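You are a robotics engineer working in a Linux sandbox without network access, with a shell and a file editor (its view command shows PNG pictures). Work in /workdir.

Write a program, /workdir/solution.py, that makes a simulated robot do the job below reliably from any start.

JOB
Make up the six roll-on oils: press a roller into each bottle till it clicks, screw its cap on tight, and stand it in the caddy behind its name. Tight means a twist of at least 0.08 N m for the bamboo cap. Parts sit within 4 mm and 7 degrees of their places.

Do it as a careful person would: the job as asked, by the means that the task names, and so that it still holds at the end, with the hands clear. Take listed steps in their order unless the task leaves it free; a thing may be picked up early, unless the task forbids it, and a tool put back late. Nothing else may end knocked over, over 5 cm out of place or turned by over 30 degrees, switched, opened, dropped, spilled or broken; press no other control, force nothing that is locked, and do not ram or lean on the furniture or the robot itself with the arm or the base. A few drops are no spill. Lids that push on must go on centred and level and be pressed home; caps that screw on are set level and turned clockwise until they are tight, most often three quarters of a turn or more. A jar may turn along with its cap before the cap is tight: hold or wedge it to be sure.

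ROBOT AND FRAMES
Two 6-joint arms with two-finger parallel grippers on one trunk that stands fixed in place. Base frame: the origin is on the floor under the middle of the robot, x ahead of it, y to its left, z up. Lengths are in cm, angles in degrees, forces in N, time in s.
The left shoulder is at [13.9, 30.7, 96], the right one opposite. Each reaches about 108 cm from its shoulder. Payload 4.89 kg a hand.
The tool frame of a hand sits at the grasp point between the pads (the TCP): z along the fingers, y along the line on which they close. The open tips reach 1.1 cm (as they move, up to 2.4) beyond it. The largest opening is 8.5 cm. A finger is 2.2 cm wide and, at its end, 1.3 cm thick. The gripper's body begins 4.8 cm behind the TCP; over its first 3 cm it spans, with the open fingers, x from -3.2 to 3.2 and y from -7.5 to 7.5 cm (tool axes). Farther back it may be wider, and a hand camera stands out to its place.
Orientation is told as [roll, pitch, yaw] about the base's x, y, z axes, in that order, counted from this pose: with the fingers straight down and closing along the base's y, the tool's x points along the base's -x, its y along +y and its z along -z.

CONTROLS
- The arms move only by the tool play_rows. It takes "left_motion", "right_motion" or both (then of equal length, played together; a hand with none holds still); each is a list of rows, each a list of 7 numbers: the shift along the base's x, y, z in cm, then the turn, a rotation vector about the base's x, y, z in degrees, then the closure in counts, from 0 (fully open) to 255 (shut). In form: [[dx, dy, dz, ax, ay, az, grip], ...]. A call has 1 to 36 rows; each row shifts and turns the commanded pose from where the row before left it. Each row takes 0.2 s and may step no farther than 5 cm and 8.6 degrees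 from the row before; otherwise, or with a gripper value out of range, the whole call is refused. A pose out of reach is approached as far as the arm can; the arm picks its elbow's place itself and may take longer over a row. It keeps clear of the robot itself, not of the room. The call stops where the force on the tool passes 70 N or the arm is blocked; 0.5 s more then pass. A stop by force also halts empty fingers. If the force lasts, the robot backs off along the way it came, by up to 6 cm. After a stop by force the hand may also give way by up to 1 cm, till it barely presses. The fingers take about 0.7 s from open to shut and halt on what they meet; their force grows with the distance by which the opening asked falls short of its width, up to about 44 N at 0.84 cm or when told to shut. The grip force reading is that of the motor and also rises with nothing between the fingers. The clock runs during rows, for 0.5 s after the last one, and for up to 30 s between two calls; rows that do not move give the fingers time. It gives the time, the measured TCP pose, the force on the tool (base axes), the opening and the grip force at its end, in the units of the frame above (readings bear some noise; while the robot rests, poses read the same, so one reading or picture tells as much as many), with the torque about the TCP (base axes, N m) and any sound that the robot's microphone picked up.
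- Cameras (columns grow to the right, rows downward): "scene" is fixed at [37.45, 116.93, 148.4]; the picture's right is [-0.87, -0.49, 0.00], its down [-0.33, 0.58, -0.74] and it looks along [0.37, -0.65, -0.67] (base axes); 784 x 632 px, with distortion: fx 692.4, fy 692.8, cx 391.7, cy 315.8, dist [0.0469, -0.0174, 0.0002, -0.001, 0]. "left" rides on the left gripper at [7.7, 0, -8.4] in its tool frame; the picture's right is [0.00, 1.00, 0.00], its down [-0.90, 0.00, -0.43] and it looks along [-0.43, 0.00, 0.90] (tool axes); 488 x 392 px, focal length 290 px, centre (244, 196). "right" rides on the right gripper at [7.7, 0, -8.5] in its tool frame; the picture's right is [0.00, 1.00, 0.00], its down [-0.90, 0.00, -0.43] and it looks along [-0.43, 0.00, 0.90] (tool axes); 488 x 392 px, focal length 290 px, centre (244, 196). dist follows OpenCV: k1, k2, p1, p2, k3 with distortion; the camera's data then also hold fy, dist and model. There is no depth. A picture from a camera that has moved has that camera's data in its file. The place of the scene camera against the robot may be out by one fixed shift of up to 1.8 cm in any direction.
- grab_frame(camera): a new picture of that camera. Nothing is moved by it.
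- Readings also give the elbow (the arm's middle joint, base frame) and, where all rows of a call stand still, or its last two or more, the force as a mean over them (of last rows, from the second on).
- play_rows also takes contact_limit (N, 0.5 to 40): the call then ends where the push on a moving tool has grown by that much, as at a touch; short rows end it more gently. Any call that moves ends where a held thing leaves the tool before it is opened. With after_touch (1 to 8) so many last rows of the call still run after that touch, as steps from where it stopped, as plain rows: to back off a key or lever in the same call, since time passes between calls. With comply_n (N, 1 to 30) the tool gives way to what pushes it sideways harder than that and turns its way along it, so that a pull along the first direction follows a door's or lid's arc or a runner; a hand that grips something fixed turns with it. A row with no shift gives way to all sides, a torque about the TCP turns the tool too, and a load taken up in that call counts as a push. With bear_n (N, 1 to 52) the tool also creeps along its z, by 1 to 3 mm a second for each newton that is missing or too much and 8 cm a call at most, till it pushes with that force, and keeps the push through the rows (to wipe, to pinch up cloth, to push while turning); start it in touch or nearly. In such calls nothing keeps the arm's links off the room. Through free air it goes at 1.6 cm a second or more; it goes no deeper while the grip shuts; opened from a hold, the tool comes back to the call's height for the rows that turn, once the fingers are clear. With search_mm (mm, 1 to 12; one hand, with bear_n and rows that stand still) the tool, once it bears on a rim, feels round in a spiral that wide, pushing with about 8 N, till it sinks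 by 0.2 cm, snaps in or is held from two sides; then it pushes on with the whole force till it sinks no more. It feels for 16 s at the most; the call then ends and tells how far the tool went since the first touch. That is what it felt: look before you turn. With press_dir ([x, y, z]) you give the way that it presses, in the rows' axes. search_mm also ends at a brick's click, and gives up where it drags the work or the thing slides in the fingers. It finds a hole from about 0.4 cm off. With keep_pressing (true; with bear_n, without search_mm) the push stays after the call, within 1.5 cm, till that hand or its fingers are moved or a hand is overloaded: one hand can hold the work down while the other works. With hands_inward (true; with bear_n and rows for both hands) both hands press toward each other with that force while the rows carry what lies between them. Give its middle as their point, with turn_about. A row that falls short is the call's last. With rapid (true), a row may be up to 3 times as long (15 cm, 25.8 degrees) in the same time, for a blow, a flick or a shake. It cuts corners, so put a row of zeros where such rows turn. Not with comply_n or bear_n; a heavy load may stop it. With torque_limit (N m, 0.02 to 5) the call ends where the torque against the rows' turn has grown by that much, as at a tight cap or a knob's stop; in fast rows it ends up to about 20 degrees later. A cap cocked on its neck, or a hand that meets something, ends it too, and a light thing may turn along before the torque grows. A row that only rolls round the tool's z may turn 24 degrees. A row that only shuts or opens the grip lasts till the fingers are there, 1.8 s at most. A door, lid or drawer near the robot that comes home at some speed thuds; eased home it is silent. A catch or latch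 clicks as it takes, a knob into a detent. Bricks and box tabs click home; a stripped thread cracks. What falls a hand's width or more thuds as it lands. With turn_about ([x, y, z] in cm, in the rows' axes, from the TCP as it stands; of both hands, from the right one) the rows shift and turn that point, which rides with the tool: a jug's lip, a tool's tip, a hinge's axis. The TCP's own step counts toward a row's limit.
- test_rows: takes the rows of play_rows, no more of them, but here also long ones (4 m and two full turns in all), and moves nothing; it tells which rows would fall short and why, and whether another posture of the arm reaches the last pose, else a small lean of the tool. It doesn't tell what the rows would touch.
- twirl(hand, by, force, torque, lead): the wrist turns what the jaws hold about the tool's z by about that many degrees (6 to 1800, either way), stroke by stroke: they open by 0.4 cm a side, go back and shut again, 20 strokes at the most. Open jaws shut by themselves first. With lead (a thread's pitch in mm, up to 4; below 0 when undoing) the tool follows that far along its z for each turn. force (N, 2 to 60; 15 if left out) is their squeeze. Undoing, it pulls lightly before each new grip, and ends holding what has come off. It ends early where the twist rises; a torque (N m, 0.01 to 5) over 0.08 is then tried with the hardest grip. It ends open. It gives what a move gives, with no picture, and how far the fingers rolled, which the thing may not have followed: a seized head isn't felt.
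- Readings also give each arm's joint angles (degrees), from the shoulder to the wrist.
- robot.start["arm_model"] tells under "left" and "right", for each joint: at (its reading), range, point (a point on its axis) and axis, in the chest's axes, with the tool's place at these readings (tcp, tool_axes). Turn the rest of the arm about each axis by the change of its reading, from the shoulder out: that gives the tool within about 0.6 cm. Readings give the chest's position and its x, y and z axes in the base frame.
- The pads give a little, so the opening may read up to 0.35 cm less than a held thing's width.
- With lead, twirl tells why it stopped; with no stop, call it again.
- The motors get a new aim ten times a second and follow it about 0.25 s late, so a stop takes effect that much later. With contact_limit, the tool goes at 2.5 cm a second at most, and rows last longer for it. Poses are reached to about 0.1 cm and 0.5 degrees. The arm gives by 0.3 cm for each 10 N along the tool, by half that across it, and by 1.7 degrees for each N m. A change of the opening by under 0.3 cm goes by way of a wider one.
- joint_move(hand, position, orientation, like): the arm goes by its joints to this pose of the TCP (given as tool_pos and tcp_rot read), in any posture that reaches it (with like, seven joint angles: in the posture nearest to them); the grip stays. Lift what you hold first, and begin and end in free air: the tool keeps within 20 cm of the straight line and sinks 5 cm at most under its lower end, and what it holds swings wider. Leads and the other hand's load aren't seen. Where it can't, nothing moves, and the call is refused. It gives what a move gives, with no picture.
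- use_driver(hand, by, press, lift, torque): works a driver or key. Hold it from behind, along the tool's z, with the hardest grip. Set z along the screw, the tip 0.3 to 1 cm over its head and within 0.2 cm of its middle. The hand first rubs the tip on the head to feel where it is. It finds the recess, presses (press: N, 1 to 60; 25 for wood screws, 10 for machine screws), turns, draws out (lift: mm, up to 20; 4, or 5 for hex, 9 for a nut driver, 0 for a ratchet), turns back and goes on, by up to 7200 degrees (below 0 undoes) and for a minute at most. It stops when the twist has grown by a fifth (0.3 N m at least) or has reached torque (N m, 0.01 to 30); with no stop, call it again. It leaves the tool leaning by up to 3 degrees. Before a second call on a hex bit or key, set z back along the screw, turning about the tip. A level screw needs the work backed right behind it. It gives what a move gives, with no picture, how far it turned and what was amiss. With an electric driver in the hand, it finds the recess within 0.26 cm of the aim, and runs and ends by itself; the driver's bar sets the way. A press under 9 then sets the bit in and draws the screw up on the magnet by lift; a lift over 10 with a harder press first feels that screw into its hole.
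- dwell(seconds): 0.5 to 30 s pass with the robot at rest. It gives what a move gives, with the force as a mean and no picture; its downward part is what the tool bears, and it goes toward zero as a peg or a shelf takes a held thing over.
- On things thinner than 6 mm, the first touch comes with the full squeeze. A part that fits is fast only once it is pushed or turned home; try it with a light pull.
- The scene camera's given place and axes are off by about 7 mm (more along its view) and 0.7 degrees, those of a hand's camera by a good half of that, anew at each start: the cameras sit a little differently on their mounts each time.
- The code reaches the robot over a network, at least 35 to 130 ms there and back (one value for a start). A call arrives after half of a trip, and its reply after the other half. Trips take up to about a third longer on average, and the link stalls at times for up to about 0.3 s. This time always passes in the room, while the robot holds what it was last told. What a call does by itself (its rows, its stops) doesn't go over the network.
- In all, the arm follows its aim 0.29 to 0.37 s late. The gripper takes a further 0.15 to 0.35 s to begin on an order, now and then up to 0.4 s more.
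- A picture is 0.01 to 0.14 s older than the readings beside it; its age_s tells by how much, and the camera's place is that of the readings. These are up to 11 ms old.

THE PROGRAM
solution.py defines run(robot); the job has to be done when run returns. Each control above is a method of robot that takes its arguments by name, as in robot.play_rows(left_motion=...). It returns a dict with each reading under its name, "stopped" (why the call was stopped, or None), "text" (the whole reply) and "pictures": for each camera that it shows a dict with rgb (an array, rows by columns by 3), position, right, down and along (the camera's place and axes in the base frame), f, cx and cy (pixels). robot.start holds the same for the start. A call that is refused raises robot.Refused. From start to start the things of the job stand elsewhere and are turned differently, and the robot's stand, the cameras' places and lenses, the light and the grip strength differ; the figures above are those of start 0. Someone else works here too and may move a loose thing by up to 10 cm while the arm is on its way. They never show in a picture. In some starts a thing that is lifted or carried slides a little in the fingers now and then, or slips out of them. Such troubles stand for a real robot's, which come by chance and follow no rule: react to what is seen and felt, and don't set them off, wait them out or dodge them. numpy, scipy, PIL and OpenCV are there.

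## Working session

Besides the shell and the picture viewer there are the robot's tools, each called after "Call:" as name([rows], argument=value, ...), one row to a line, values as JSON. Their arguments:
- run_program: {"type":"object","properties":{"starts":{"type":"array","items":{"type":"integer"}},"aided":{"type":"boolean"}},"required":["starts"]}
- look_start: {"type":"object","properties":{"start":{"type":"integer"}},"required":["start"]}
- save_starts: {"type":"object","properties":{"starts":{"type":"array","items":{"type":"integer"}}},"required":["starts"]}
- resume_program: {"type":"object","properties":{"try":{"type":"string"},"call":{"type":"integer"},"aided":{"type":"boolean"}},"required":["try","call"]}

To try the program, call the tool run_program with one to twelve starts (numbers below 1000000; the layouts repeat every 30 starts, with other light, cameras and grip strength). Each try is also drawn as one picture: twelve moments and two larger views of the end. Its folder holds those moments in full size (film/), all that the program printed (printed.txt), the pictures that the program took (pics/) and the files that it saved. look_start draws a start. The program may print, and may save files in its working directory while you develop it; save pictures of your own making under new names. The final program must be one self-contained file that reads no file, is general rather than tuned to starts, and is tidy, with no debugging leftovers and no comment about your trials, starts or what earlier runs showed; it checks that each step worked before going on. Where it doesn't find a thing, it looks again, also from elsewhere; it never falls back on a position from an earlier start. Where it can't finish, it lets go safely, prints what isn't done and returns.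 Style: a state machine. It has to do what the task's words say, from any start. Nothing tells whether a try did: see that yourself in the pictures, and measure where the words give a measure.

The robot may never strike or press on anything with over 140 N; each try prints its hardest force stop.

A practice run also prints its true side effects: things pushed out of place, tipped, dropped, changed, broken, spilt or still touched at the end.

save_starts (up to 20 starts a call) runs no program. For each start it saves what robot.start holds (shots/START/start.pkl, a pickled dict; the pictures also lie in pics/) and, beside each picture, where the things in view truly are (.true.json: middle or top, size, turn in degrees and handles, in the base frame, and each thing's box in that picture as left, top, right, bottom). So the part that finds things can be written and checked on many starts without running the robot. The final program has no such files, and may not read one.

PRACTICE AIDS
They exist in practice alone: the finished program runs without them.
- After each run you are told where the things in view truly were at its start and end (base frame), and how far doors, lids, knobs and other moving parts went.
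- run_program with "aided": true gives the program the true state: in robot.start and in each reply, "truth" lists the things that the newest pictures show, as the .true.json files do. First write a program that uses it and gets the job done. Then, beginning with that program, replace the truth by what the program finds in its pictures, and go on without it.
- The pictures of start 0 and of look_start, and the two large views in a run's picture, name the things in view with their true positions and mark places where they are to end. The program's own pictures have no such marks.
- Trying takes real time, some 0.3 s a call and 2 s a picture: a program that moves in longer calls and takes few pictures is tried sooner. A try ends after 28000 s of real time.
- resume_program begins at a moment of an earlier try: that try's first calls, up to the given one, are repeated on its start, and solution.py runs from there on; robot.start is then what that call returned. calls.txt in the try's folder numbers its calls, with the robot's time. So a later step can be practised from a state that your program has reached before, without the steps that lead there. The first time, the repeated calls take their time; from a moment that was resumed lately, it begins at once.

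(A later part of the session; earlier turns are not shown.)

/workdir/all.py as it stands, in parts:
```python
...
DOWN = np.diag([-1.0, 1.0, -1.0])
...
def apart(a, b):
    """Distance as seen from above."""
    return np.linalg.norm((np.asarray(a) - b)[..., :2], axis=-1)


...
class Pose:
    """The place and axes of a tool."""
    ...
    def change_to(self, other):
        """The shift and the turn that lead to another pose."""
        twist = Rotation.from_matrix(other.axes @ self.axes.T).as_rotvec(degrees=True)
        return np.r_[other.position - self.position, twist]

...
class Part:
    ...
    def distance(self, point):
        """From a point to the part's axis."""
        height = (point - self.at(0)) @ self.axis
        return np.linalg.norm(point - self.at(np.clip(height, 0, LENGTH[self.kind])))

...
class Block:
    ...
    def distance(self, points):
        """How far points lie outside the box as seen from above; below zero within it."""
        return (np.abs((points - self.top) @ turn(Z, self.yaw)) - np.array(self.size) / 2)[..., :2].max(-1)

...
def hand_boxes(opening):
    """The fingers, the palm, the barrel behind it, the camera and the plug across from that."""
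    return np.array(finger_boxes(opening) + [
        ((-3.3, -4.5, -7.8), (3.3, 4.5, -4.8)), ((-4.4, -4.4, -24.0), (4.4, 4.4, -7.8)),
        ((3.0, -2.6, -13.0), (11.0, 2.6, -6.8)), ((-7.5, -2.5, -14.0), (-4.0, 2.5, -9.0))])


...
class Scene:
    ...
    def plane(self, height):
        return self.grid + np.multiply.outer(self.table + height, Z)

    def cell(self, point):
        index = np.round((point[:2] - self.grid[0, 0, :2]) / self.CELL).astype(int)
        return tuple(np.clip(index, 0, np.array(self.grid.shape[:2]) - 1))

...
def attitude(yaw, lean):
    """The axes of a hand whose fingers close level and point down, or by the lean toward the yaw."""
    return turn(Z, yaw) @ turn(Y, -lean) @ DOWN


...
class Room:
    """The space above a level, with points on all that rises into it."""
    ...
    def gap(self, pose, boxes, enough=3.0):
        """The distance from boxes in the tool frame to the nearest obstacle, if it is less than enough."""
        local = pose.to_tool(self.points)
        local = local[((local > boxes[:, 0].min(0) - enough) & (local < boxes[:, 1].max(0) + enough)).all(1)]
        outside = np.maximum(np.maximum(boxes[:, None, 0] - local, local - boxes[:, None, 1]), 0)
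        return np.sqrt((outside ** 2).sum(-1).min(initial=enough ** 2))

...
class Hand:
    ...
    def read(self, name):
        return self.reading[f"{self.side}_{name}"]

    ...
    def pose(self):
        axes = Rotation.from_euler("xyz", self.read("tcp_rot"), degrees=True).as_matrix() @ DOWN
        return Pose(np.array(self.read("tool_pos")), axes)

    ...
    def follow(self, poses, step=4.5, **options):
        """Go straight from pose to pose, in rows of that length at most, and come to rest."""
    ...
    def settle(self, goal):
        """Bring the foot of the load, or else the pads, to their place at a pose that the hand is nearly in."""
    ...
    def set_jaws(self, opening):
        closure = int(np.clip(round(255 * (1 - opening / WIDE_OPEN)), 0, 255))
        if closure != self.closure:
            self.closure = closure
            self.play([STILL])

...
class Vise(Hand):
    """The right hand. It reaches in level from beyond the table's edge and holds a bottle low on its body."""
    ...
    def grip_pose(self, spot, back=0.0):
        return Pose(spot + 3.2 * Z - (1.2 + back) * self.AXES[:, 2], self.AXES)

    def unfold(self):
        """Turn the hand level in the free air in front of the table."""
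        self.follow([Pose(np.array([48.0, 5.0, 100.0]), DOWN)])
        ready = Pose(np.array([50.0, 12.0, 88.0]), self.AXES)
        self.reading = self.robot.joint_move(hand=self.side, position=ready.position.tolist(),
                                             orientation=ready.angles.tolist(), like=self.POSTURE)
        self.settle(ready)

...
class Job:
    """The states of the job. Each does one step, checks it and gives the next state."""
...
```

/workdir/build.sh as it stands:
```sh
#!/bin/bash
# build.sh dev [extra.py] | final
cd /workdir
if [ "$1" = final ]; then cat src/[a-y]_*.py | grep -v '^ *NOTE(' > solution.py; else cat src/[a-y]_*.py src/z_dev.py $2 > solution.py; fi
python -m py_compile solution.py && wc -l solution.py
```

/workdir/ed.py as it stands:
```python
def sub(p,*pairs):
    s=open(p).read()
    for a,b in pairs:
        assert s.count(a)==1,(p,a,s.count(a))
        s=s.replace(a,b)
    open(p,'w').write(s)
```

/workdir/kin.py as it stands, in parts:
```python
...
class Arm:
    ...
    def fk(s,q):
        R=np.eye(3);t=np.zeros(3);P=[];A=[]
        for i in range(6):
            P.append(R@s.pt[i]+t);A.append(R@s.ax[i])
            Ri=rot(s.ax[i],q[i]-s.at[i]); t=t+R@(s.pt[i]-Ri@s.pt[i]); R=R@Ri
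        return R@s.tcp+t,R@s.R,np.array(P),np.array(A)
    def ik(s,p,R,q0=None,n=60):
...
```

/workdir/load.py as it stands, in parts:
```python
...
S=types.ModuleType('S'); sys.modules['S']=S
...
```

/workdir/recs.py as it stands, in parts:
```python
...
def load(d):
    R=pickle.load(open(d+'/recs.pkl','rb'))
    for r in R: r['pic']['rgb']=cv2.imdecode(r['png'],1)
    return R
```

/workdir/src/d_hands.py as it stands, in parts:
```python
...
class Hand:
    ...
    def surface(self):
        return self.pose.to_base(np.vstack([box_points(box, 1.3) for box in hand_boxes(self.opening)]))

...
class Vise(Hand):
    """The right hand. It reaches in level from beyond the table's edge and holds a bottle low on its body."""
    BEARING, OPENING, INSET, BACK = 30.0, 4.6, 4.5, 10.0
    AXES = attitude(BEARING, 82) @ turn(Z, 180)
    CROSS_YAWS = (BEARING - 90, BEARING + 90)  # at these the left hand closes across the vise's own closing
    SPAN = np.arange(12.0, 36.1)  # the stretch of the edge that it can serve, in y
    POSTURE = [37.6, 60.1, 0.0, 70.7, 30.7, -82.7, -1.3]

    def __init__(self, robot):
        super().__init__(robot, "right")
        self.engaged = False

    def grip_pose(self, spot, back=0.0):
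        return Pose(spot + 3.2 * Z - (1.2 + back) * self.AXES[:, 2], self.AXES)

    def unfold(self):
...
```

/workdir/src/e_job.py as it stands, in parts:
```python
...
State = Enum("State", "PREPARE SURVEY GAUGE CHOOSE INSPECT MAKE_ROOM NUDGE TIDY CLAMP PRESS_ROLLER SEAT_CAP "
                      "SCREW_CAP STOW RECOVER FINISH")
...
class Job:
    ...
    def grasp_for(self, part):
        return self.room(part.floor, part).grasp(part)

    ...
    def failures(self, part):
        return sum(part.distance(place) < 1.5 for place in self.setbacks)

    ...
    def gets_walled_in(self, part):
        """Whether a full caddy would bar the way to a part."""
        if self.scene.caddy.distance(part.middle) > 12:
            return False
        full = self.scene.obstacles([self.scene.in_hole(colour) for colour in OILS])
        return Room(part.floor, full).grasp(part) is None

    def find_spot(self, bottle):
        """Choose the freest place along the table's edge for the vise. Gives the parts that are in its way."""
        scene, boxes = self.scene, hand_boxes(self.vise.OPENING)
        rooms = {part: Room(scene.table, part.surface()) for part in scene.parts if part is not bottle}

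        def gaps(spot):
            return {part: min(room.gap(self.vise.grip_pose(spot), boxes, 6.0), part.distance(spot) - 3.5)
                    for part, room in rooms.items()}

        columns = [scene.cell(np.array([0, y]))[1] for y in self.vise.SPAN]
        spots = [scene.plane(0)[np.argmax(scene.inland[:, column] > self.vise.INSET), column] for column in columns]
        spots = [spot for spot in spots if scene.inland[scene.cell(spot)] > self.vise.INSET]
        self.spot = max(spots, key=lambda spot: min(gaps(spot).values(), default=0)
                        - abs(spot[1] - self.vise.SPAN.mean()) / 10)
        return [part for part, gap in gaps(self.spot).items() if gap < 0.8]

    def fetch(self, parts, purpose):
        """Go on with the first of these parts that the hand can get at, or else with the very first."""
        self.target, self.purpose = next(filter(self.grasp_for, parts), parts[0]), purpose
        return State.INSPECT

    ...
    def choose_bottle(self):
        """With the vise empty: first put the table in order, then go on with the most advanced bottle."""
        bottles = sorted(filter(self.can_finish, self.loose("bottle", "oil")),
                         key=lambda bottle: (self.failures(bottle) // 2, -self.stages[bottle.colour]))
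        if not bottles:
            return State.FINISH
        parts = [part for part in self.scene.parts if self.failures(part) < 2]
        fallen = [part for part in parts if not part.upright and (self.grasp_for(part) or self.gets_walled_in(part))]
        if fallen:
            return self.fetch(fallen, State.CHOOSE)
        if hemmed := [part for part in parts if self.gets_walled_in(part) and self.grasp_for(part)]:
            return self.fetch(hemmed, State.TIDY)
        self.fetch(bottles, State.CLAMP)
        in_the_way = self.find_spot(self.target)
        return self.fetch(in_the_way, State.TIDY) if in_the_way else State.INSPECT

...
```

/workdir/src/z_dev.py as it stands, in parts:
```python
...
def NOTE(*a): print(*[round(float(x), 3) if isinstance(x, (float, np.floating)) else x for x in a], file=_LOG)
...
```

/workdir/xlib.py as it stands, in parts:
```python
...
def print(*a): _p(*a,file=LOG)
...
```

```bash
cd /workdir && ls runs | tail -30; grep -n "other arm" runs/*/log.txt | cut -c1-260 | head -40
```

```text
020_start104
020_start93
020_start94
020_start95
020_start96
020_start97
020_start98
020_start99
021_start120
021_start121
021_start122
021_start131
021_start132
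021_start133
021_start134
021_start135
021_start136
021_start137
021_start138
021_start139
022_start105
022_start106
022_start107
022_start108
022_start109
022_start123
022_start124
022_start125
022_start126
022_start134
runs/022_start105/log.txt:882:  #872 t2155.7 l 18r [67.17, 21.14, 86.9] [-0.1, -0.1, -74.7] F [0.1, 0.2, 0.9] Tz 0.01 w 8.47 0.1  ['left hand out of reach, approached as far as the arm can: row 7 (row 7: the arm would meet the other arm; short by 0.1 cm and 4.
runs/022_start105/log.txt:883:  #874 t2161.3 l 27r [67.52, 18.64, 87.03] [0.0, 0.0, 88.6] F [0.1, 0.3, -0.6] Tz 0.0 w 8.47 0.1  ['left hand out of reach, approached as far as the arm can: row 23 (row 23: the arm would meet the other arm; short by 0.1 cm and 6.
runs/022_start105/log.txt:886:  #876 t2164.5 l 17r [67.45, 19.47, 82.62] [0.1, 0.1, 32.8] F [0.4, 0.0, -0.1] Tz -0.01 w 8.47 0.0  ['left hand out of reach, approached as far as the arm can: row 9 (row 9: the arm would meet the other arm; short by 0.2 cm and 8.
runs/022_start105/log.txt:940:  #939 t2301.1 l 18r [67.38, 18.77, 86.95] [-0.1, -0.2, 87.2] F [0.0, 0.8, 0.3] Tz 0.02 w 8.52 0.0  ['left hand out of reach, approached as far as the arm can: row 14 (row 14: the arm would meet the other arm; short by 0.2 cm and 
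runs/022_start105/log.txt:943:  #941 t2305.6 l 17r [67.36, 19.5, 82.87] [0.0, 0.0, 33.9] F [0.7, -0.8, -0.7] Tz -0.01 w 8.52 0.0  ['left hand out of reach, approached as far as the arm can: row 9 (row 9: the arm would meet the other arm; short by 0.2 cm and 8.
runs/022_start105/log.txt:998:  #1004 t2438.7 l 18r [67.13, 21.18, 86.74] [0.2, 0.0, -71.9] F [-0.4, 0.0, -1.4] Tz 0.05 w 8.52 0.0  ['left hand out of reach, approached as far as the arm can: row 8 (row 8: the arm would meet the other arm; short by 0.2 cm and 
runs/022_start105/log.txt:999:  #1006 t2444.0 l 26r [67.56, 18.48, 86.99] [0.0, 0.1, 87.7] F [-0.1, -0.7, 0.2] Tz 0.0 w 8.52 0.1  ['left hand out of reach, approached as far as the arm can: row 22 (row 22: the arm would meet the other arm; short by 0.1 cm and 
runs/022_start105/log.txt:1002:  #1008 t2447.6 l 17r [67.39, 19.49, 82.8] [0.0, 0.2, 34.9] F [-0.3, 0.3, -0.1] Tz 0.0 w 8.52 0.0  ['left hand out of reach, approached as far as the arm can: row 9 (row 9: the arm would meet the other arm; short by 0.2 cm and 8.
runs/022_start105/log.txt:1056:  #1070 t2579.5 l 18r [67.13, 21.08, 86.93] [0.1, 0.0, -76.5] F [0.0, 0.9, 0.1] Tz 0.01 w 8.52 0.0  ['left hand out of reach, approached as far as the arm can: row 7 (row 7: the arm would meet the other arm; short by 0.2 cm and 6
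runs/022_start105/log.txt:1060:  #1074 t2589.5 l 19r [67.43, 19.4, 82.78] [-0.1, 0.2, 32.8] F [0.7, 0.6, 0.1] Tz 0.02 w 8.52 0.0  ['left hand out of reach, approached as far as the arm can: row 11 (row 11: the arm would meet the other arm; short by 0.2 cm and 
runs/022_start105/log.txt:1113:  #1135 t2720.5 l 18r [67.04, 21.21, 86.91] [0.0, 0.1, -72.7] F [-0.8, 0.0, 0.5] Tz -0.03 w 8.52 0.1  ['left hand out of reach, approached as far as the arm can: row 8 (row 8: the arm would meet the other arm; short by 0.2 cm and
runs/022_start105/log.txt:1117:  #1139 t2730.4 l 19r [67.48, 19.42, 82.79] [0.1, 0.1, 32.4] F [-0.2, -0.1, -0.4] Tz -0.03 w 8.52 0.1  ['left hand out of reach, approached as far as the arm can: row 11 (row 11: the arm would meet the other arm; short by 0.1 cm 
runs/022_start105/log.txt:1171:  #1201 t2862.6 l 18r [67.04, 21.22, 86.87] [-0.1, -0.1, -75.1] F [-0.2, 0.1, 0.1] Tz 0.03 w 8.49 0.1  ['left hand out of reach, approached as far as the arm can: row 7 (row 7: the arm would meet the other arm; short by 0.1 cm an
runs/022_start105/log.txt:1175:  #1205 t2872.6 l 19r [67.46, 19.46, 82.75] [0.1, 0.2, 31.0] F [0.3, -0.3, 0.4] Tz 0.02 w 8.49 0.1  ['left hand out of reach, approached as far as the arm can: row 11 (row 11: the arm would meet the other arm; short by 0.1 cm and
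runs/022_start105/log.txt:1229:  #1267 t3005.0 l 18r [67.1, 21.16, 86.98] [0.0, 0.3, -76.2] F [0.7, -1.0, -0.4] Tz 0.0 w 8.53 0.1  ['left hand out of reach, approached as far as the arm can: row 7 (row 7: the arm would meet the other arm; short by 0.1 cm and 5
runs/022_start105/log.txt:1230:  #1269 t3010.6 l 27r [67.51, 18.65, 86.97] [0.0, -0.2, 89.1] F [-0.4, -0.1, -0.1] Tz -0.03 w 8.53 0.0  ['left hand out of reach, approached as far as the arm can: row 23 (row 23: the arm would meet the other arm; short by 0.1 cm
runs/022_start105/log.txt:1233:  #1271 t3014.2 l 18r [67.37, 19.39, 82.92] [0.1, 0.0, 33.1] F [0.1, 0.0, -0.2] Tz -0.03 w 8.53 0.0  ['left hand out of reach, approached as far as the arm can: row 9 (row 9: the arm would meet the other arm; short by 0.2 cm and 
runs/022_start124/log.txt:836:  #818 t1949.8 l 18r [66.98, 21.55, 86.91] [-0.3, 0.1, -80.9] F [0.8, -0.1, -0.6] Tz 0.0 w 8.5 0.0  ['left hand out of reach, approached as far as the arm can: row 7 (row 7: the arm would meet the other arm; short by 0.2 cm and 8.
runs/022_start124/log.txt:837:  #820 t1951.0 l 27r [66.98, 21.55, 86.9] [-0.4, 0.1, -80.9] F [-0.5, 0.3, 0.4] Tz 0.01 w 8.5 0.0  ['left hand out of reach, approached as far as the arm can: row 2 (row 2: the arm would meet the other arm; short by 0.1 cm and 8.0
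runs/022_start124/log.txt:840:  #822 t1953.5 l 13r [66.98, 21.55, 86.9] [-0.4, 0.1, -80.9] F [-0.1, -0.9, 0.1] Tz -0.02 w 8.5 0.0  ['left hand out of reach, approached as far as the arm can: row 2 (row 2: the arm would meet the other arm; short by 0.1 cm and 7
runs/022_start124/log.txt:894:  #884 t2082.0 l 18r [67.0, 21.47, 87.01] [0.0, 0.1, -75.8] F [0.3, 0.4, -0.5] Tz 0.02 w 8.51 0.1  ['left hand out of reach, approached as far as the arm can: row 7 (row 7: the arm would meet the other arm; short by 0.1 cm and 5.0
runs/022_start124/log.txt:895:  #886 t2083.2 l 27r [66.89, 21.43, 86.99] [0.0, 0.1, -75.4] F [0.6, -0.5, -0.2] Tz -0.03 w 8.51 0.1  ['left hand out of reach, approached as far as the arm can: row 2 (row 2: the arm would meet the other arm; short by 0.1 cm and 
runs/022_start124/log.txt:898:  #888 t2085.2 l 12r [66.89, 21.43, 86.99] [0.0, 0.1, -75.4] F [0.0, -0.5, -0.2] Tz -0.03 w 8.51 0.0  ['left hand out of reach, approached as far as the arm can: row 2 (row 2: the arm would meet the other arm; short by 0.1 cm and 
runs/022_start124/log.txt:952:  #950 t2213.8 l 18r [67.0, 21.42, 86.82] [-0.3, 0.1, -79.0] F [0.4, -0.1, 0.8] Tz -0.01 w 8.49 0.1  ['left hand out of reach, approached as far as the arm can: row 7 (row 7: the arm would meet the other arm; short by 0.2 cm and 8
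runs/022_start124/log.txt:953:  #952 t2215.0 l 27r [67.01, 21.43, 86.82] [-0.3, 0.1, -78.5] F [-0.7, 0.7, 0.6] Tz 0.0 w 8.49 0.0  ['left hand out of reach, approached as far as the arm can: row 2 (row 2: the arm would meet the other arm; short by 0.1 cm and 7.
runs/022_start124/log.txt:956:  #954 t2217.0 l 12r [67.01, 21.43, 86.82] [-0.3, 0.1, -78.5] F [0.2, -0.3, -0.8] Tz -0.01 w 8.49 0.1  ['left hand out of reach, approached as far as the arm can: row 2 (row 2: the arm would meet the other arm; short by 0.1 cm and
runs/022_start124/log.txt:1007:  #1013 t2341.6 l 18r [66.9, 21.73, 86.81] [-0.1, 0.1, -78.8] F [0.0, -0.6, -0.2] Tz 0.01 w 8.54 0.1  ['left hand out of reach, approached as far as the arm can: row 7 (row 7: the arm would meet the other arm; short by 0.2 cm and
runs/022_start124/log.txt:1008:  #1015 t2342.8 l 27r [66.9, 21.73, 86.8] [-0.1, 0.1, -78.8] F [0.1, -0.8, 0.3] Tz 0.01 w 8.54 0.0  ['left hand out of reach, approached as far as the arm can: row 2 (row 2: the arm would meet the other arm; short by 0.2 cm and 8
runs/022_start124/log.txt:1011:  #1017 t2344.5 l 12r [66.9, 21.73, 86.8] [-0.1, 0.1, -78.8] F [-0.8, 1.0, 0.0] Tz 0.03 w 8.54 0.0  ['left hand out of reach, approached as far as the arm can: row 2 (row 2: the arm would meet the other arm; short by 0.1 cm and 8
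runs/022_start124/log.txt:1062:  #1076 t2467.7 l 18r [66.98, 21.48, 87.02] [0.0, 0.2, -79.8] F [1.0, 0.3, -0.4] Tz -0.02 w 8.51 0.2  ['left hand out of reach, approached as far as the arm can: row 7 (row 7: the arm would meet the other arm; short by 0.2 cm and
runs/022_start124/log.txt:1063:  #1078 t2468.8 l 27r [66.98, 21.48, 87.01] [0.0, 0.2, -79.4] F [-0.3, -0.3, -0.7] Tz -0.01 w 8.51 0.0  ['left hand out of reach, approached as far as the arm can: row 2 (row 2: the arm would meet the other arm; short by 0.1 cm a
runs/022_start124/log.txt:1066:  #1080 t2470.5 l 13r [66.98, 21.48, 87.01] [0.0, 0.2, -79.4] F [-0.3, 0.3, -0.1] Tz 0.01 w 8.51 0.0  ['left hand out of reach, approached as far as the arm can: row 2 (row 2: the arm would meet the other arm; short by 0.1 cm and
runs/022_start124/log.txt:1119:  #1141 t2595.5 l 18r [66.98, 21.49, 87.02] [-0.1, 0.1, -75.9] F [0.6, 0.2, 0.1] Tz 0.03 w 8.53 0.0  ['left hand out of reach, approached as far as the arm can: row 7 (row 7: the arm would meet the other arm; short by 0.2 cm and 
runs/022_start124/log.txt:1120:  #1143 t2596.7 l 27r [66.98, 21.49, 87.02] [-0.1, 0.1, -76.0] F [1.1, -0.4, 0.2] Tz -0.02 w 8.53 0.1  ['left hand out of reach, approached as far as the arm can: row 2 (row 2: the arm would meet the other arm; short by 0.1 cm an
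runs/022_start124/log.txt:1123:  #1145 t2598.6 l 12r [66.98, 21.49, 87.02] [-0.1, 0.1, -76.0] F [0.3, 0.1, -0.1] Tz 0.02 w 8.53 0.0  ['left hand out of reach, approached as far as the arm can: row 2 (row 2: the arm would meet the other arm; short by 0.1 cm and
runs/022_start124/log.txt:1177:  #1207 t2725.8 l 18r [66.97, 21.52, 86.87] [0.0, -0.1, -77.9] F [0.4, 0.1, 0.0] Tz 0.0 w 8.53 0.0  ['left hand out of reach, approached as far as the arm can: row 7 (row 7: the arm would meet the other arm; short by 0.2 cm and 7
runs/022_start124/log.txt:1178:  #1209 t2727.0 l 27r [66.97, 21.52, 86.86] [0.0, -0.1, -77.5] F [0.5, -0.1, 0.7] Tz -0.02 w 8.53 0.1  ['left hand out of reach, approached as far as the arm can: row 2 (row 2: the arm would meet the other arm; short by 0.1 cm an
runs/022_start124/log.txt:1181:  #1211 t2728.7 l 12r [66.97, 21.51, 86.87] [0.0, -0.1, -77.4] F [-0.1, 0.1, 0.0] Tz 0.0 w 8.53 0.0  ['left hand out of reach, approached as far as the arm can: row 2 (row 2: the arm would meet the other arm; short by 0.1 cm and 
```

```bash
cd /workdir && sed -n 878,888p runs/022_start105/log.txt | cut -c1-900; cat > _q.py <<'EOF'
import pickle, numpy as np
from kin import *
np.set_printoptions(precision=1,suppress=True,linewidth=150)
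d=pickle.load(open('shots/0/start.pkl','rb'))
L=Arm(d['arm_model']['left'],np.array([0,0,96.]));Rr=Arm(d['arm_model']['right'],np.array([0,0,96.]))
print(d['arm_model']['right'])
from load import S
for y in (12,24,30,36):
    v=S.Vise.grip_pose(S.Vise, np.array([64,y,74.]))
    q0=np.array(S.Vise.POSTURE)[Rr.idx]
    q=Rr.ik(v.position,v.axes,q0)
    p,R,P,A=Rr.fk(q)
    print(y,q,p); print(P); print(A)
EOF
python _q.py
```

```text
  #868 t2148.3 l 1r [63.99, 36.02, 84.05] [0.1, 0.2, -135.1] F [-0.8, -0.8, -0.5] Tz 0.01 w 2.28 0.1  
== inspect call 868 red ('cap', '', array([67.3 , 20.15, 75.51]))
  #869 t2151.5 l 12r [68.13, 21.77, 86.8] [-0.2, -0.1, -117.7] F [0.5, 0.0, 0.5] Tz -0.03 w 2.28 0.1  
  #870 t2153.3 l 1r [68.12, 21.76, 86.81] [-0.2, -0.1, -117.7] F [-0.3, -0.5, 0.4] Tz 0.07 w 8.47 0.0  
  #872 t2155.7 l 18r [67.17, 21.14, 86.9] [-0.1, -0.1, -74.7] F [0.1, 0.2, 0.9] Tz 0.01 w 8.47 0.1  ['left hand out of reach, approached as far as the arm can: row 7 (row 7: the arm would meet the other arm; short by 0.1 cm and 4.0 degrees)']
  #874 t2161.3 l 27r [67.52, 18.64, 87.03] [0.0, 0.0, 88.6] F [0.1, 0.3, -0.6] Tz 0.0 w 8.47 0.1  ['left hand out of reach, approached as far as the arm can: row 23 (row 23: the arm would meet the other arm; short by 0.1 cm and 6.0 degrees)']
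FOUND ('cap', '', array([67.27, 20.17, 75.51]), 0, ('bamboo', 'err', array([-0.03, -0.03, -0.09]), 'tilt', 0)) cpu 0.657
== seat_cap call 875 red ('cap', '', array([67.27, 20.17, 75.51]))
  #876 t2164.5 l 17r [67.45, 19.47, 82.62] [0.1, 0.1, 32.8] F [0.4, 0.0, -0.1] Tz -0.01 w 8.47 0.0  ['left hand out of reach, approached as far as the arm can: row 9 (row 9: the arm would meet the other arm; short by 0.2 cm and 8.0 degrees)']
  #877 t2166.1 l 1r [67.44, 19.47, 82.62] [0.1, 0.1, 32.9] F [-0.2, 0.5, 0.2] Tz -0.03 w 3.97 0.1  
!! MISHAP seat_cap Mishap("the left hand didn't turn as far as it should")
{'at': [28.91, 22.73, 0.0, 80.67, 103.46, 90.01, 28.9], 'range': [[-170.0, 170.0], [-95.0, 112.0], [0.0, 0.0], [2.0, 164.0], [-66.0, 273.0], [-170.0, 170.0], [-175.0, 175.0]], 'point': [[6.0, -42.0, 0.0], [-0.67, -29.92, 0.0], [-0.67, -29.92, 0.0], [20.03, -33.45, 39.2], [53.42, -15.01, 30.12], [47.28, -3.9, 30.12], [56.04, 0.94, 20.13]], 'axis': [[0.0, 0.0, 1.0], [-0.4835, 0.8754, 0.0], [0.0, 0.0, 0.0], [-0.4835, 0.8754, 0.0], [0.4835, -0.8754, 0.0], [-0.8754, -0.4835, -0.0011], [0.0011, 0.0003, -1.0]], 'slides': [False, False, False, False, False, False, False], 'tcp': [56.06, 0.95, 5.93], 'tool_axes': [[-1.0, -0.0003, -0.0011], [-0.0003, 1.0, 0.0003], [0.0011, 0.0003, -1.0]]}
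12 [ 34.76  50.42  95.43  47.82 -94.72   0.67] [62.97 11.41 77.37]
[[  6.   -42.    96.  ]
 [ -1.87 -30.66  96.  ]
 [ 32.51 -22.75 123.08]
 [ 50.6  -10.2   90.64]
 [ 43.36   0.23  90.64]
 [ 50.79   4.38  79.35]]
[[ 0.    0.    1.  ]
 [-0.57  0.82  0.  ]
 [-0.57  0.82 -0.  ]
 [ 0.57 -0.82 -0.  ]
 [ 0.11  0.08  0.99]
 [ 0.86  0.5  -0.14]]
24 [  43.9    58.97   75.13   35.86 -103.77    1.98] [62.97 23.41 77.37]
[[  6.   -42.    96.  ]
 [ -3.57 -32.06  96.  ]
 [ 31.75 -16.25 117.91]
 [ 52.05   3.28  90.63]
 [ 43.24  12.43  90.63]
 [ 50.79  16.38  79.35]]
[[ 0.    0.    1.  ]
 [-0.69  0.72  0.  ]
 [-0.69  0.72 -0.  ]
 [ 0.69 -0.72  0.  ]
 [ 0.1   0.1   0.99]
 [ 0.86  0.5  -0.14]]
30 [  47.55   64.67   62.27   28.56 -107.38    2.52] [62.97 29.41 77.37]
[[  6.   -42.    96.  ]
 [ -4.18 -32.69  96.  ]
 [ 31.41 -13.18 114.19]
 [ 52.56   9.94  90.63]
 [ 43.2   18.51  90.63]
 [ 50.79  22.38  79.35]]
[[ 0.    0.    1.  ]
 [-0.74  0.67  0.  ]
 [-0.74  0.67 -0.  ]
 [ 0.74 -0.67  0.  ]
 [ 0.1   0.11  0.99]
 [ 0.86  0.5  -0.14]]
36 [  50.72   72.12   45.92   19.5  -110.51    3.02] [62.97 35.4  77.37]
[[  6.   -42.    96.  ]
 [ -4.68 -33.26  96.  ]
 [ 31.06 -10.25 109.05]
 [ 52.97  16.54  90.62]
 [ 43.15  24.58  90.62]
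 [ 50.79  28.38  79.35]]
[[ 0.    0.    1.  ]
 [-0.77  0.63  0.  ]
 [-0.77  0.63  0.  ]
 [ 0.77 -0.63  0.  ]
 [ 0.09  0.11  0.99]
 [ 0.86  0.5  -0.14]]
```

```bash
cd /workdir
cat > x_map.py <<'EOF'
def run(robot):
    import json
    job = Job(robot); job.vise.unfold(); job.scene.table = 74.0
    hand, vise = job.hand, job.vise
    out = []
    for vy, opening in ((36, 3.9), (36, 8.5), (20, 3.9)):
        hand.follow([Pose(np.array([66., 60, 110]), DOWN)])
        vise.set_jaws(2.6)
        goal = vise.grip_pose(np.array([64., vy, 74 + 10]))   # 10 cm above the table: touches nothing
        vise.follow([goal]); vise.settle(goal)
        hand.set_jaws(opening)
        hand.follow([Pose(np.array([72., vy - 10, 118]), DOWN)])
        NOTE('VISE', vise.pose.position, vise.read('joint angles'))
        for x, dy, z in product((62, 65, 68, 71), (-28, -22, -16, -10) if opening < 8 else (-22, -16), (76.5, 86)):
            for yaw in range(-150, 151, 30):
                p = Pose(np.array([x, vy + dy, z + 10.]), attitude(yaw - 25, 0))
                up = Pose(np.array([x, vy + dy, 122.]), p.axes)
                mid = Pose(up.position, attitude((yaw - 25) / 2, 0))
                rows = [[*map(float, c), hand.closure] for c in (hand.pose.change_to(mid), mid.change_to(up), up.change_to(p))]
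                r = robot.test_rows(left_motion=rows)
                t = ' '.join(l for l in r['text'].split('\n') if not l.startswith(('left_', 'right_', 'chest', 'clock', 'truth')))
                out.append((vy, opening, vise.pose.position.tolist(), x, vy + dy, z + 10, yaw - 25, t))
                if len(out) < 30: NOTE(out[-1])
    json.dump(out, open('map.json', 'w'))
EOF
./build.sh dev x_map.py
```

```text
1615 solution.py
```

Call:
run_program(starts=[0], aided=true)

```text
start 0: the program ran to its end; ended at 171 s after 903 calls; force stops 0; side effects: none; picture: runs/023_start0/film.png
truly, at the start (base frame, cm): walnut oil caddy middle [91.2, 49.1, 75.6], turned -76.0 degrees; red roll-on bottle middle [77.2, 55.4, 77.7], turned -46.0 degrees; orange roll-on bottle middle [65.9, 48.5, 77.7], turned 58.0 degrees; yellow roll-on bottle middle [73.1, 47.9, 77.7], turned 28.0 degrees; green roll-on bottle middle [79.8, 41.8, 77.7], turned 107.0 degrees; blue roll-on bottle middle [66.8, 57.6, 77.7], turned -114.0 degrees; purple roll-on bottle middle [75.2, 60.9, 77.7], turned -91.0 degrees; roller insert middle [63.6, 73.8, 75.1], turned -122.0 degrees; bamboo cap middle [72.9, 29.1, 75.6], turned -96.0 degrees; roller insert middle [80.1, 60.6, 75.1], turned 129.0 degrees; bamboo cap middle [67.0, 30.8, 75.6], turned -120.0 degrees; roller insert middle [92.6, 73.6, 75.1], turned 145.0 degrees; bamboo cap middle [73.8, 13.0, 75.6], turned -70.0 degrees; roller insert middle [92.8, 77.1, 75.1], turned -95.0 degrees; bamboo cap middle [67.6, 43.1, 75.6], turned -103.0 degrees; roller insert middle [83.2, 97.0, 75.1], turned 85.0 degrees
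truly, at the end (base frame, cm): walnut oil caddy middle [91.2, 49.1, 75.6], turned -76.0 degrees; red roll-on bottle middle [77.2, 55.4, 77.7], turned -46.0 degrees; orange roll-on bottle middle [65.9, 48.5, 77.7], turned 58.0 degrees; yellow roll-on bottle middle [73.1, 47.9, 77.7], turned 28.0 degrees; green roll-on bottle middle [79.8, 41.8, 77.7], turned 107.0 degrees; blue roll-on bottle middle [66.8, 57.6, 77.7], turned -114.0 degrees; purple roll-on bottle middle [75.2, 60.9, 77.7], turned -91.0 degrees; roller insert middle [63.6, 73.8, 75.1], turned -122.0 degrees; bamboo cap middle [72.9, 29.1, 75.6], turned -96.0 degrees; roller insert middle [80.1, 60.6, 75.1], turned 129.0 degrees; bamboo cap middle [67.0, 30.8, 75.6], turned -120.0 degrees; roller insert middle [92.6, 73.6, 75.1], turned 145.0 degrees; bamboo cap middle [73.8, 13.0, 75.6], turned -70.0 degrees; roller insert middle [92.8, 77.1, 75.1], turned -95.0 degrees; bamboo cap middle [67.6, 43.1, 75.6], turned -103.0 degrees; roller insert middle [83.2, 97.0, 75.1], turned 85.0 degrees
```

```bash
cd /workdir && head -c 2500 runs/023_start0/log.txt; cat > _q.py <<'EOF'
import json, numpy as np, collections
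from kin import *
from load import S
d=pickle.load(open('shots/0/start.pkl','rb'))
Rr=Arm(d['arm_model']['right'],np.array([0,0,96.]))
m=json.load(open('runs/023_start0/map.json'))
print(collections.Counter(__import__('re').sub(r'[\d.]+','#',r[-1])[:200] for r in m))
g=collections.defaultdict(str)
for vy,op,vp,x,y,z,yaw,t in m:
    g[(vy,op,x,y-vy,z-10)]+='X' if 'other arm' in t else ('.' if 'short' not in t or 'no row' in t else 'o')
for k,v in g.items(): print(k,v)
EOF
python _q.py
```

```text
VISE [63.   35.45 87.37] [50.7, 64.5, 0.0, 45.7, 11.4, -110.5, 3.4]
(36, 3.9, [63.0, 35.45, 87.37], 62, 8, 86.5, -175, 'left hand would fall short: row 3 (row 3: the arm would meet the other arm; short by 8.4 cm and 0.0 degrees; no clear posture reaches the last pose from here; it does with the tool turned by [-1.0, 15.0, 0.0] degrees about the base axes)')
(36, 3.9, [63.0, 35.45, 87.37], 62, 8, 86.5, -145, 'left hand would fall short: row 3 (row 3: the arm would meet the other arm; short by 5.9 cm and 0.0 degrees; no clear posture reaches the last pose from here; it does with the tool turned by [3.0, 15.0, 0.0] degrees about the base axes)')
(36, 3.9, [63.0, 35.45, 87.37], 62, 8, 86.5, -115, 'left hand would fall short: row 3 (row 3: the arm would meet the other arm; short by 16.2 cm and 0.0 degrees; no clear posture reaches the last pose from here; it does with the tool turned by [6.0, 14.0, 0.0] degrees about the base axes)')
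(36, 3.9, [63.0, 35.45, 87.37], 62, 8, 86.5, -85, 'left hand would fall short: row 3 (row 3: the arm would meet the other arm; short by 4.3 cm and 0.0 degrees; no clear posture reaches the last pose from here; it does with the tool turned by [-1.0, 15.0, 0.0] degrees about the base axes)')
(36, 3.9, [63.0, 35.45, 87.37], 62, 8, 86.5, -55, 'left hand would fall short: row 3 (row 3: the arm would meet the other arm; short by 11.4 cm and 0.0 degrees; no clear posture reaches the last pose from here; it does with the tool turned by [-17.0, 25.0, 0.0] degrees about the base axes)')
(36, 3.9, [63.0, 35.45, 87.37], 62, 8, 86.5, -25, 'left hand would fall short: row 3 (row 3: the arm would meet the other arm; short by 13.4 cm and 0.0 degrees; no clear posture reaches the last pose from here; it does with the tool turned by [13.0, 27.0, 0.0] degrees about the base axes)')
(36, 3.9, [63.0, 35.45, 87.37], 62, 8, 86.5, 5, 'left hand would fall short: row 3 (row 3: the arm would meet the other arm; short by 13.0 cm and 0.0 degrees; no clear posture reaches the last pose from here; it does with the tool turned by [-1.0, 15.0, 0.0] degrees about the base axes)')
(36, 3.9, [63.0, 35.45, 87.37], 62, 8, 86.5, 35, 'left hand would fall short: row 3 (row 3: the arm would meet the other arm; short by 4.6 cm and 0.0 degrees; no clear posture reaches the last pose from here; it does with the tool turned by [3.0, 15.0, 0.0] degrees about the base axes)')
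(36, 3.9, [63.0, 35.45, 87.37], 62, 8, 86.5, 65, 'left hand would fall short: row 3 (row 3: the arm woCounter({'every row is in reach': 503, 'left hand would fall short: row # (row #: the arm would meet the other arm; short by # cm and # degrees; no clear posture reaches the last pose from here; it does with the tool turned by [-#, #, #] de': 171, 'left hand would fall short: row # (row #: the arm would meet the other arm; short by # cm and # degrees; no clear posture reaches the last pose from here; it does with the tool turned by [#, #, #] deg': 54, 'left hand would fall short: row #, # (row #: joint # at its end (# is at the shoulder); short by # cm and # degrees; another posture of the arm reaches the last pose)': 33, 'left hand would fall short: row #, #, # (row #: joint # at its end (# is at the shoulder); short by # cm and # degrees; another posture of the arm reaches the last pose)': 33, 'left hand would fall short: row # (row #: the arm would meet the other arm; short by # cm and # degrees; no clear posture reaches the last pose from here)': 29, 'left hand would fall short: row #, #, # (row #: joint # at its end (# is at the shoulder); short by # cm and # degrees; no clear posture reaches the last pose from here; it does with the tool turned b': 22, 'left hand would fall short: row # (row #: the arm would meet the other arm; short by # cm and # degrees; another posture of the arm reaches the last pose)': 19, 'left hand would fall short: row # (row #: the arm would meet the other arm; short by # cm and # degrees; no clear posture reaches the last pose from here; it does with the tool turned by [-#, -#, #] d': 16})
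(36, 3.9, 62, -28, 76.5) XXXXXXXXXXX
(36, 3.9, 62, -28, 86) ..X.XXX.X..
(36, 3.9, 62, -22, 76.5) XXXXXXXXXXX
(36, 3.9, 62, -22, 86) XXXXXXXXXXX
(36, 3.9, 62, -16, 76.5) XXXXXXXXXXX
(36, 3.9, 62, -16, 86) XXXXXXXXXXX
(36, 3.9, 62, -10, 76.5) XXXXXXXXXXX
(36, 3.9, 62, -10, 86) ....X..XX.X
(36, 3.9, 65, -28, 76.5) XXXXXXXXXXX
(36, 3.9, 65, -28, 86) .....X.....
(36, 3.9, 65, -22, 76.5) XXXXXXXXXXX
(36, 3.9, 65, -22, 86) ..X..XX.X..
(36, 3.9, 65, -16, 76.5) XXXXXXXXXXX
(36, 3.9, 65, -16, 86) ...X..XX.XX
(36, 3.9, 65, -10, 76.5) .......XX..
(36, 3.9, 65, -10, 86) ...........
(36, 3.9, 68, -28, 76.5) XXXXXXXXXXX
(36, 3.9, 68, -28, 86) ...........
(36, 3.9, 68, -22, 76.5) XXXXXXXXXXX
(36, 3.9, 68, -22, 86) ...........
(36, 3.9, 68, -16, 76.5) ......XX...
(36, 3.9, 68, -16, 86) ...........
(36, 3.9, 68, -10, 76.5) ...........
(36, 3.9, 68, -10, 86) ...........
(36, 3.9, 71, -28, 76.5) ...........
(36, 3.9, 71, -28, 86) ...........
(36, 3.9, 71, -22, 76.5) ...........
(36, 3.9, 71, -22, 86) ...........
(36, 3.9, 71, -16, 76.5) ...........
(36, 3.9, 71, -16, 86) ...........
(36, 3.9, 71, -10, 76.5) ...........
(36, 3.9, 71, -10, 86) ...........
(36, 8.5, 62, -22, 76.5) XXXXXXXXXXX
(36, 8.5, 62, -22, 86) XXXXXXXXXXX
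(36, 8.5, 62, -16, 76.5) XXXXXXXXXXX
(36, 8.5, 62, -16, 86) XXXXXXXXXXX
(36, 8.5, 65, -22, 76.5) XXXXXXXXXXX
(36, 8.5, 65, -22, 86) ..XX.XX.XX.
(36, 8.5, 65, -16, 76.5) ..XXXXXXXXX
(36, 8.5, 65, -16, 86) ...XX.XX.XX
(36, 8.5, 68, -22, 76.5) XXXXXXXXXXX
(36, 8.5, 68, -22, 86) ...........
(36, 8.5, 68, -16, 76.5) ......XX...
(36, 8.5, 68, -16, 86) ...........
(36, 8.5, 71, -22, 76.5) ...........
(36, 8.5, 71, -22, 86) ...........
(36, 8.5, 71, -16, 76.5) ...........
(36, 8.5, 71, -16, 86) ...........
(20, 3.9, 62, -28, 76.5) XXXXXXXXXXX
(20, 3.9, 62, -28, 86) .....XX....
(20, 3.9, 62, -22, 76.5) XXXXXXXXXXX
(20, 3.9, 62, -22, 86) ..XX.XXXXX.
(20, 3.9, 62, -16, 76.5) XXXXXXXXXXX
(20, 3.9, 62, -16, 86) ...XX.XX.XX
(20, 3.9, 62, -10, 76.5) .......XX..
(20, 3.9, 62, -10, 86) ...........
(20, 3.9, 65, -28, 76.5) ooooooooooo
(20, 3.9, 65, -28, 86) ooooooooooo
(20, 3.9, 65, -22, 76.5) .....XX....
(20, 3.9, 65, -22, 86) ......X....
(20, 3.9, 65, -16, 76.5) ......XX...
(20, 3.9, 65, -16, 86) ...........
(20, 3.9, 65, -10, 76.5) ...........
(20, 3.9, 65, -10, 86) ...........
(20, 3.9, 68, -28, 76.5) ooooooooooo
(20, 3.9, 68, -28, 86) ooooooooooo
(20, 3.9, 68, -22, 76.5) ......X....
(20, 3.9, 68, -22, 86) ...........
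(20, 3.9, 68, -16, 76.5) ...........
(20, 3.9, 68, -16, 86) ...........
(20, 3.9, 68, -10, 76.5) ...........
(20, 3.9, 68, -10, 86) ...........
(20, 3.9, 71, -28, 76.5) ooooooooooo
(20, 3.9, 71, -28, 86) ooooooooooo
(20, 3.9, 71, -22, 76.5) ooooooooooo
(20, 3.9, 71, -22, 86) ooooooooooo
(20, 3.9, 71, -16, 76.5) ...........
(20, 3.9, 71, -16, 86) ...........
(20, 3.9, 71, -10, 76.5) ...........
(20, 3.9, 71, -10, 86) ...........
```

```bash
cd /workdir && cp -r src src_ctx8 && cat dry.py && cat > _e.py <<'EOF'
from ed import sub
sub('src/d_hands.py',
("""    SPAN = np.arange(12.0, 36.1)  # the stretch of the edge that it can serve, in y
""",
"""    SPAN = np.arange(12.0, 36.1)  # the stretch of the edge that it can serve, in y
    WRIST, WRIST_ROOM = np.array([-12.0, -20.0, 0.0]), 18.5  # its wrist, from the bottle; the left arm can't go nearer
"""))
sub('src/e_job.py',
("""        scene, boxes = self.scene, hand_boxes(self.vise.OPENING)
        rooms = {part: Room(scene.table, part.surface()) for part in scene.parts if part is not bottle}

        def gaps(spot):
            return {part: min(room.gap(self.vise.grip_pose(spot), boxes, 6.0), part.distance(spot) - 3.5)
                    for part, room in rooms.items()}

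        columns = [scene.cell(np.array([0, y]))[1] for y in self.vise.SPAN]
        spots = [scene.plane(0)[np.argmax(scene.inland[:, column] > self.vise.INSET), column] for column in columns]
        spots = [spot for spot in spots if scene.inland[scene.cell(spot)] > self.vise.INSET]
        self.spot = max(spots, key=lambda spot: min(gaps(spot).values(), default=0)
                        - abs(spot[1] - self.vise.SPAN.mean()) / 10)
""",
"""        scene, vise, boxes = self.scene, self.vise, hand_boxes(self.vise.OPENING)
        rooms = {part: Room(scene.table, part.surface()) for part in scene.parts if part is not bottle}

        def gaps(spot):
            return {part: min(room.gap(vise.grip_pose(spot), boxes, 6.0), part.distance(spot) - 3.5,
                              apart(part.middle, spot + vise.WRIST) - vise.WRIST_ROOM) for part, room in rooms.items()}

        columns = [scene.cell(np.array([0, y]))[1] for y in vise.SPAN]
        spots = [scene.plane(0)[np.argmax(scene.inland[:, column] > vise.INSET), column] for column in columns]
        spots = [spot for spot in spots if scene.inland[scene.cell(spot)] > vise.INSET]
        self.spot = max(spots, key=lambda spot: min(gaps(spot).values(), default=0)
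                        - abs(spot[1] - vise.SPAN.mean()) / 10)
"""),
("""        if hemmed := [part for part in parts if self.gets_walled_in(part) and self.grasp_for(part)]:
            return self.fetch(hemmed, State.TIDY)
""",
"""        hemmed = [part for part in parts if self.gets_walled_in(part)]
        stubborn = [part for part in self.scene.parts if self.failures(part) == 2]
        if badly_placed := list(filter(self.grasp_for, hemmed + stubborn)):
            return self.fetch(badly_placed, State.TIDY)
"""))
EOF
python _e.py && ./build.sh final
```

```text
from load import *
import traceback
S.NOTE=lambda *a:None
class Fake:
    class Refused(Exception): pass
    def __init__(s):
        s.p={'left':S.Pose(np.array([50.,56,106]),S.DOWN),'right':S.Pose(np.array([56.,1,102]),S.DOWN)}; s.w={'left':8.5,'right':8.5}; s.t=0; s.bad=0; s.start=s.rep(); s.turn=0
    def rep(s,stop=None,text=''):
        d=dict(stopped=stop,text=text)
        for h in s.p: d.update({h+'_tool_pos':s.p[h].position,h+'_tcp_rot':s.p[h].angles,h+'_gripper_width':s.w[h],h+'_wrist_torque':[0,0,.3],h+'_gripper_force':30})
        return d
    def play_rows(s,**kw):
        h='left' if 'left_motion' in kw else 'right'; rows=kw[h+'_motion']; assert len(rows)<=36; stop=None
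        for r in rows:
            r=np.array(r); assert np.linalg.norm(r[:3])<=5 and (np.linalg.norm(r[3:6])<=8.6 or np.abs(r[:5]).max()==0),r
            s.p[h]=S.Pose(s.p[h].position+r[:3],S.Rotation.from_rotvec(r[3:6],degrees=True).as_matrix()@s.p[h].axes); s.t+=.2
            if h=='left':
                a=S.arm_posture(s.p[h])
                if a[0]>81.4 or abs(a[1])>172: s.bad+=1; s.why=(STATE,s.p[h].position,s.p[h].angles,a[:2])
            if 'torque_limit' in kw:
                s.turn-=r[5]; s.p[h].position[2]+=r[5]/1200
                if s.turn>720: stop='torque'; s.turn=0; break
        s.t+=.6
        w=8.5*(1-rows[-1][6]/255); s.w[h]=max(w,s.thing if h=='left' else 2.6) if w<2.1 else w
        return s.rep(stop,'heard: snap')
    def joint_move(s,hand,position,orientation,like):
        s.p[hand]=S.Pose(np.array(position),S.Rotation.from_euler('xyz',orientation,degrees=True).as_matrix()@S.DOWN); return s.rep()
    def grab_frame(s,camera): s.t+=.2; return dict(pictures={camera:None})
sq=S.Hand.squeeze
def squeeze(s,kind,opening=0): s.robot.thing=2*S.RADIUS[kind]; sq(s,kind,opening)
S.Hand.squeeze=squeeze
def feel(s,goal,start,force=3): s.follow([goal]); LEAN.append(round(S.upright_lean(goal.axes[2]))); return 0
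S.Hand.feel_down=feel
_co=S.Job.close_on
def co(s,part,g):
    if g: CL.append(f"{part.kind[0]}{g.lean}/{s.room(part.floor,part).clearance(g.pose,S.hand_boxes(g.opening)):.1f}")
    _co(s,part,g)
S.Job.close_on=co
S.Job.gauge=lambda s:(setattr(s.scene,"gauged",True),S.State.CHOOSE)[1]
S.Job.views=lambda s,shots:[]
S.Job.detect=lambda s,v,a:s.scene.parts.append(s.target) if a is not True else s.scene.parts.extend(s.truth)
S.calibrate=lambda p:(np.zeros(6),None); S.shows_cap=lambda *a:True; S.fit_caddy=lambda c,v,f:(c,1)
for d in DIRS[int(sys.argv[1])::2]:
    sc=pickle.load(open(d+'/scene.pkl','rb')); r=Fake(); j=S.Job(r); j.truth=sc.parts; LEAN=[]; CL=[]
    def ff(v,j=j,sc=sc):
        for k in ('table','edge','inland','card','caddy','board'): setattr(j.scene,k,getattr(sc,k))
        return True
    j.scene.find_table=j.scene.find_card=lambda f:None; j.scene.find_fixtures=ff; j.parts_are_missing=lambda:False
    st=S.State.PREPARE; seq=[]; t0=time.time(); spots=[]
    while st is not S.State.FINISH and len(seq)<200:
        STATE=st.name
        if st is S.State.TIDY: print('  tidy',j.target.kind,j.target.middle,round(j.target.tilt),j.purpose)
        if st is S.State.CLAMP: spots.append(j.spot[:2].round().tolist())
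        try: was=st; st=getattr(j,st.name.lower())(); seq.append(st)
        except S.Mishap as e: print('  MISHAP',st,e); break
        if st is S.State.NUDGE: print('  nudge',j.target); break
        if was is S.State.SURVEY: j.truth=[]
    print(d,len(seq),'sim',round(r.t),'cpu',round(time.time()-t0),'bad',r.bad,r.bad and r.why,LEAN[3::4],[c for c in CL if float(c.split('/')[1])<1],spots[0],spots[-1])
1533 solution.py
```

```bash
cd /workdir && cat load.py; (timeout 560 python dry.py 0 > o0.txt 2>&1 &  timeout 560 python dry.py 1 > o1.txt 2>&1; wait); cat o0.txt o1.txt | cut -c1-220
```

```text
import numpy as np, recs, glob, os, pickle, time, mont, cv2
np.set_printoptions(precision=2,suppress=True,linewidth=170)
import types,sys
S=types.ModuleType('S'); sys.modules['S']=S
exec(compile(''.join(open(f).read() for f in sorted(glob.glob('src/[a-y]_*.py'))),'all.py','exec'),S.__dict__)
open('all.py','w').write(''.join(open(f).read() for f in sorted(glob.glob('src/[a-y]_*.py'))))
def tool(r):
    L=r['last']; return np.array(L['left_tool_pos']),S.Rotation.from_euler('xyz',L['left_tcp_rot'],degrees=True).as_matrix()@S.DOWN
def view(r,m,t): return S.View(r['pic'],[S.Pose(*tool(r)).to_base(S.box_points(b)) for b in S.finger_boxes(r['last']['left_gripper_width'])],m,t)
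def getcal(d):
    R=recs.load(d); f=d+'/cal2.pkl'
    if not os.path.exists(f): pickle.dump(S.calibrate([r['pic'] for r in R[:10]]),open(f,'wb'))
    return R,*pickle.load(open(f,'rb'))
DIRS=sorted(glob.glob('runs/00[79]_*'),key=lambda d:int(d.split('start')[1]))
PAL=np.array([(90,110,130),(255,255,255),(200,160,90),(90,50,20),(20,20,20),(255,0,0),(255,128,0),(255,255,0),(0,200,0),(0,0,255),(160,0,200)])
def classes(v):
    m=np.stack([v.maps[k] for k in S.COLOURS],-1); im=np.nan_to_num(m)@PAL; im[np.isnan(m[...,0])]=(0,90,90); return im.astype(np.uint8)
runs/007_start1 84 sim 1067 cpu 12 bad 0 0 [5, 0, 5, 0, 0, 0] [] [64.0, 21.0] [64.0, 21.0]
runs/007_start3 84 sim 1051 cpu 13 bad 0 0 [0, 0, 0, 0, 0, 0] [] [64.0, 23.0] [64.0, 24.0]
runs/007_start5 69 sim 862 cpu 10 bad 0 0 [0, 0, 0, 0, 0] [] [64.0, 18.0] [64.0, 18.0]
runs/009_start7 84 sim 1082 cpu 10 bad 0 0 [15, 0, 0, 0, 0, 5] ['r0/0.8'] [63.0, 13.0] [63.0, 13.0]
  tidy roller [100.43  48.55  75.22] 0 State.TIDY
runs/009_start9 87 sim 1073 cpu 13 bad 0 0 [0, 0, 0, 0, 0, 0] [] [64.0, 22.0] [64.0, 24.0]
runs/009_start11 69 sim 839 cpu 8 bad 0 0 [10, 5, 5, 5, 5] [] [64.0, 24.0] [64.0, 24.0]
runs/009_start13 69 sim 853 cpu 8 bad 0 0 [5, 0, 0, 0, 0] ['r0/0.8'] [64.0, 13.0] [64.0, 24.0]
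  tidy roller [90.2  83.18 74.88] 135 State.CHOOSE
  tidy roller [84.   24.   74.73] 135 State.CHOOSE
  tidy roller [80.   14.   74.73] 90 State.CHOOSE
runs/009_start15 93 sim 1158 cpu 15 bad 0 0 [0, 0, 0, 0, 0, 0] [] [64.0, 12.0] [64.0, 18.0]
runs/007_start2 84 sim 1066 cpu 12 bad 0 0 [0, 5, 15, 0, 0, 10] [] [64.0, 12.0] [64.0, 23.0]
runs/007_start4 84 sim 1064 cpu 11 bad 0 0 [0, 10, 0, 0, 0, 5] [] [64.0, 12.0] [64.0, 19.0]
runs/007_start6 69 sim 840 cpu 8 bad 0 0 [0, 0, 0, 0, 0] [] [64.0, 16.0] [64.0, 16.0]
runs/009_start8 84 sim 1068 cpu 10 bad 0 0 [0, 5, 0, 0, 0, 0] ['r0/0.9'] [64.0, 12.0] [64.0, 16.0]
runs/009_start10 84 sim 1075 cpu 9 bad 0 0 [10, 0, 5, 5, 10, 5] [] [64.0, 13.0] [64.0, 13.0]
runs/009_start12 84 sim 1068 cpu 10 bad 0 0 [0, 0, 0, 0, 0, 0] [] [64.0, 13.0] [64.0, 24.0]
runs/009_start14 84 sim 1071 cpu 11 bad 0 0 [0, 0, 0, 0, 0, 0] [] [64.0, 18.0] [64.0, 24.0]
runs/009_start16 69 sim 836 cpu 8 bad 0 0 [0, 0, 0, 0, 0] [] [64.0, 25.0] [64.0, 25.0]
```

```bash
cd /workdir && cat > x_wrist.py <<'EOF'
import os, re
MAX_MISHAPS = 12
Vise.SPAN = np.arange(35.0, 36.1)
_run0 = run
def run(robot):
    mode = int(robot.start['pictures']['scene']['rgb'].astype(int).sum()) % 2
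    if mode: Vise.WRIST_ROOM = 0.0
    NOTE('STAGED far vise; keep-out', Vise.WRIST_ROOM, os.getcwd())
    _run0(robot)
EOF
./build.sh dev x_wrist.py
```

```text
1603 solution.py
```

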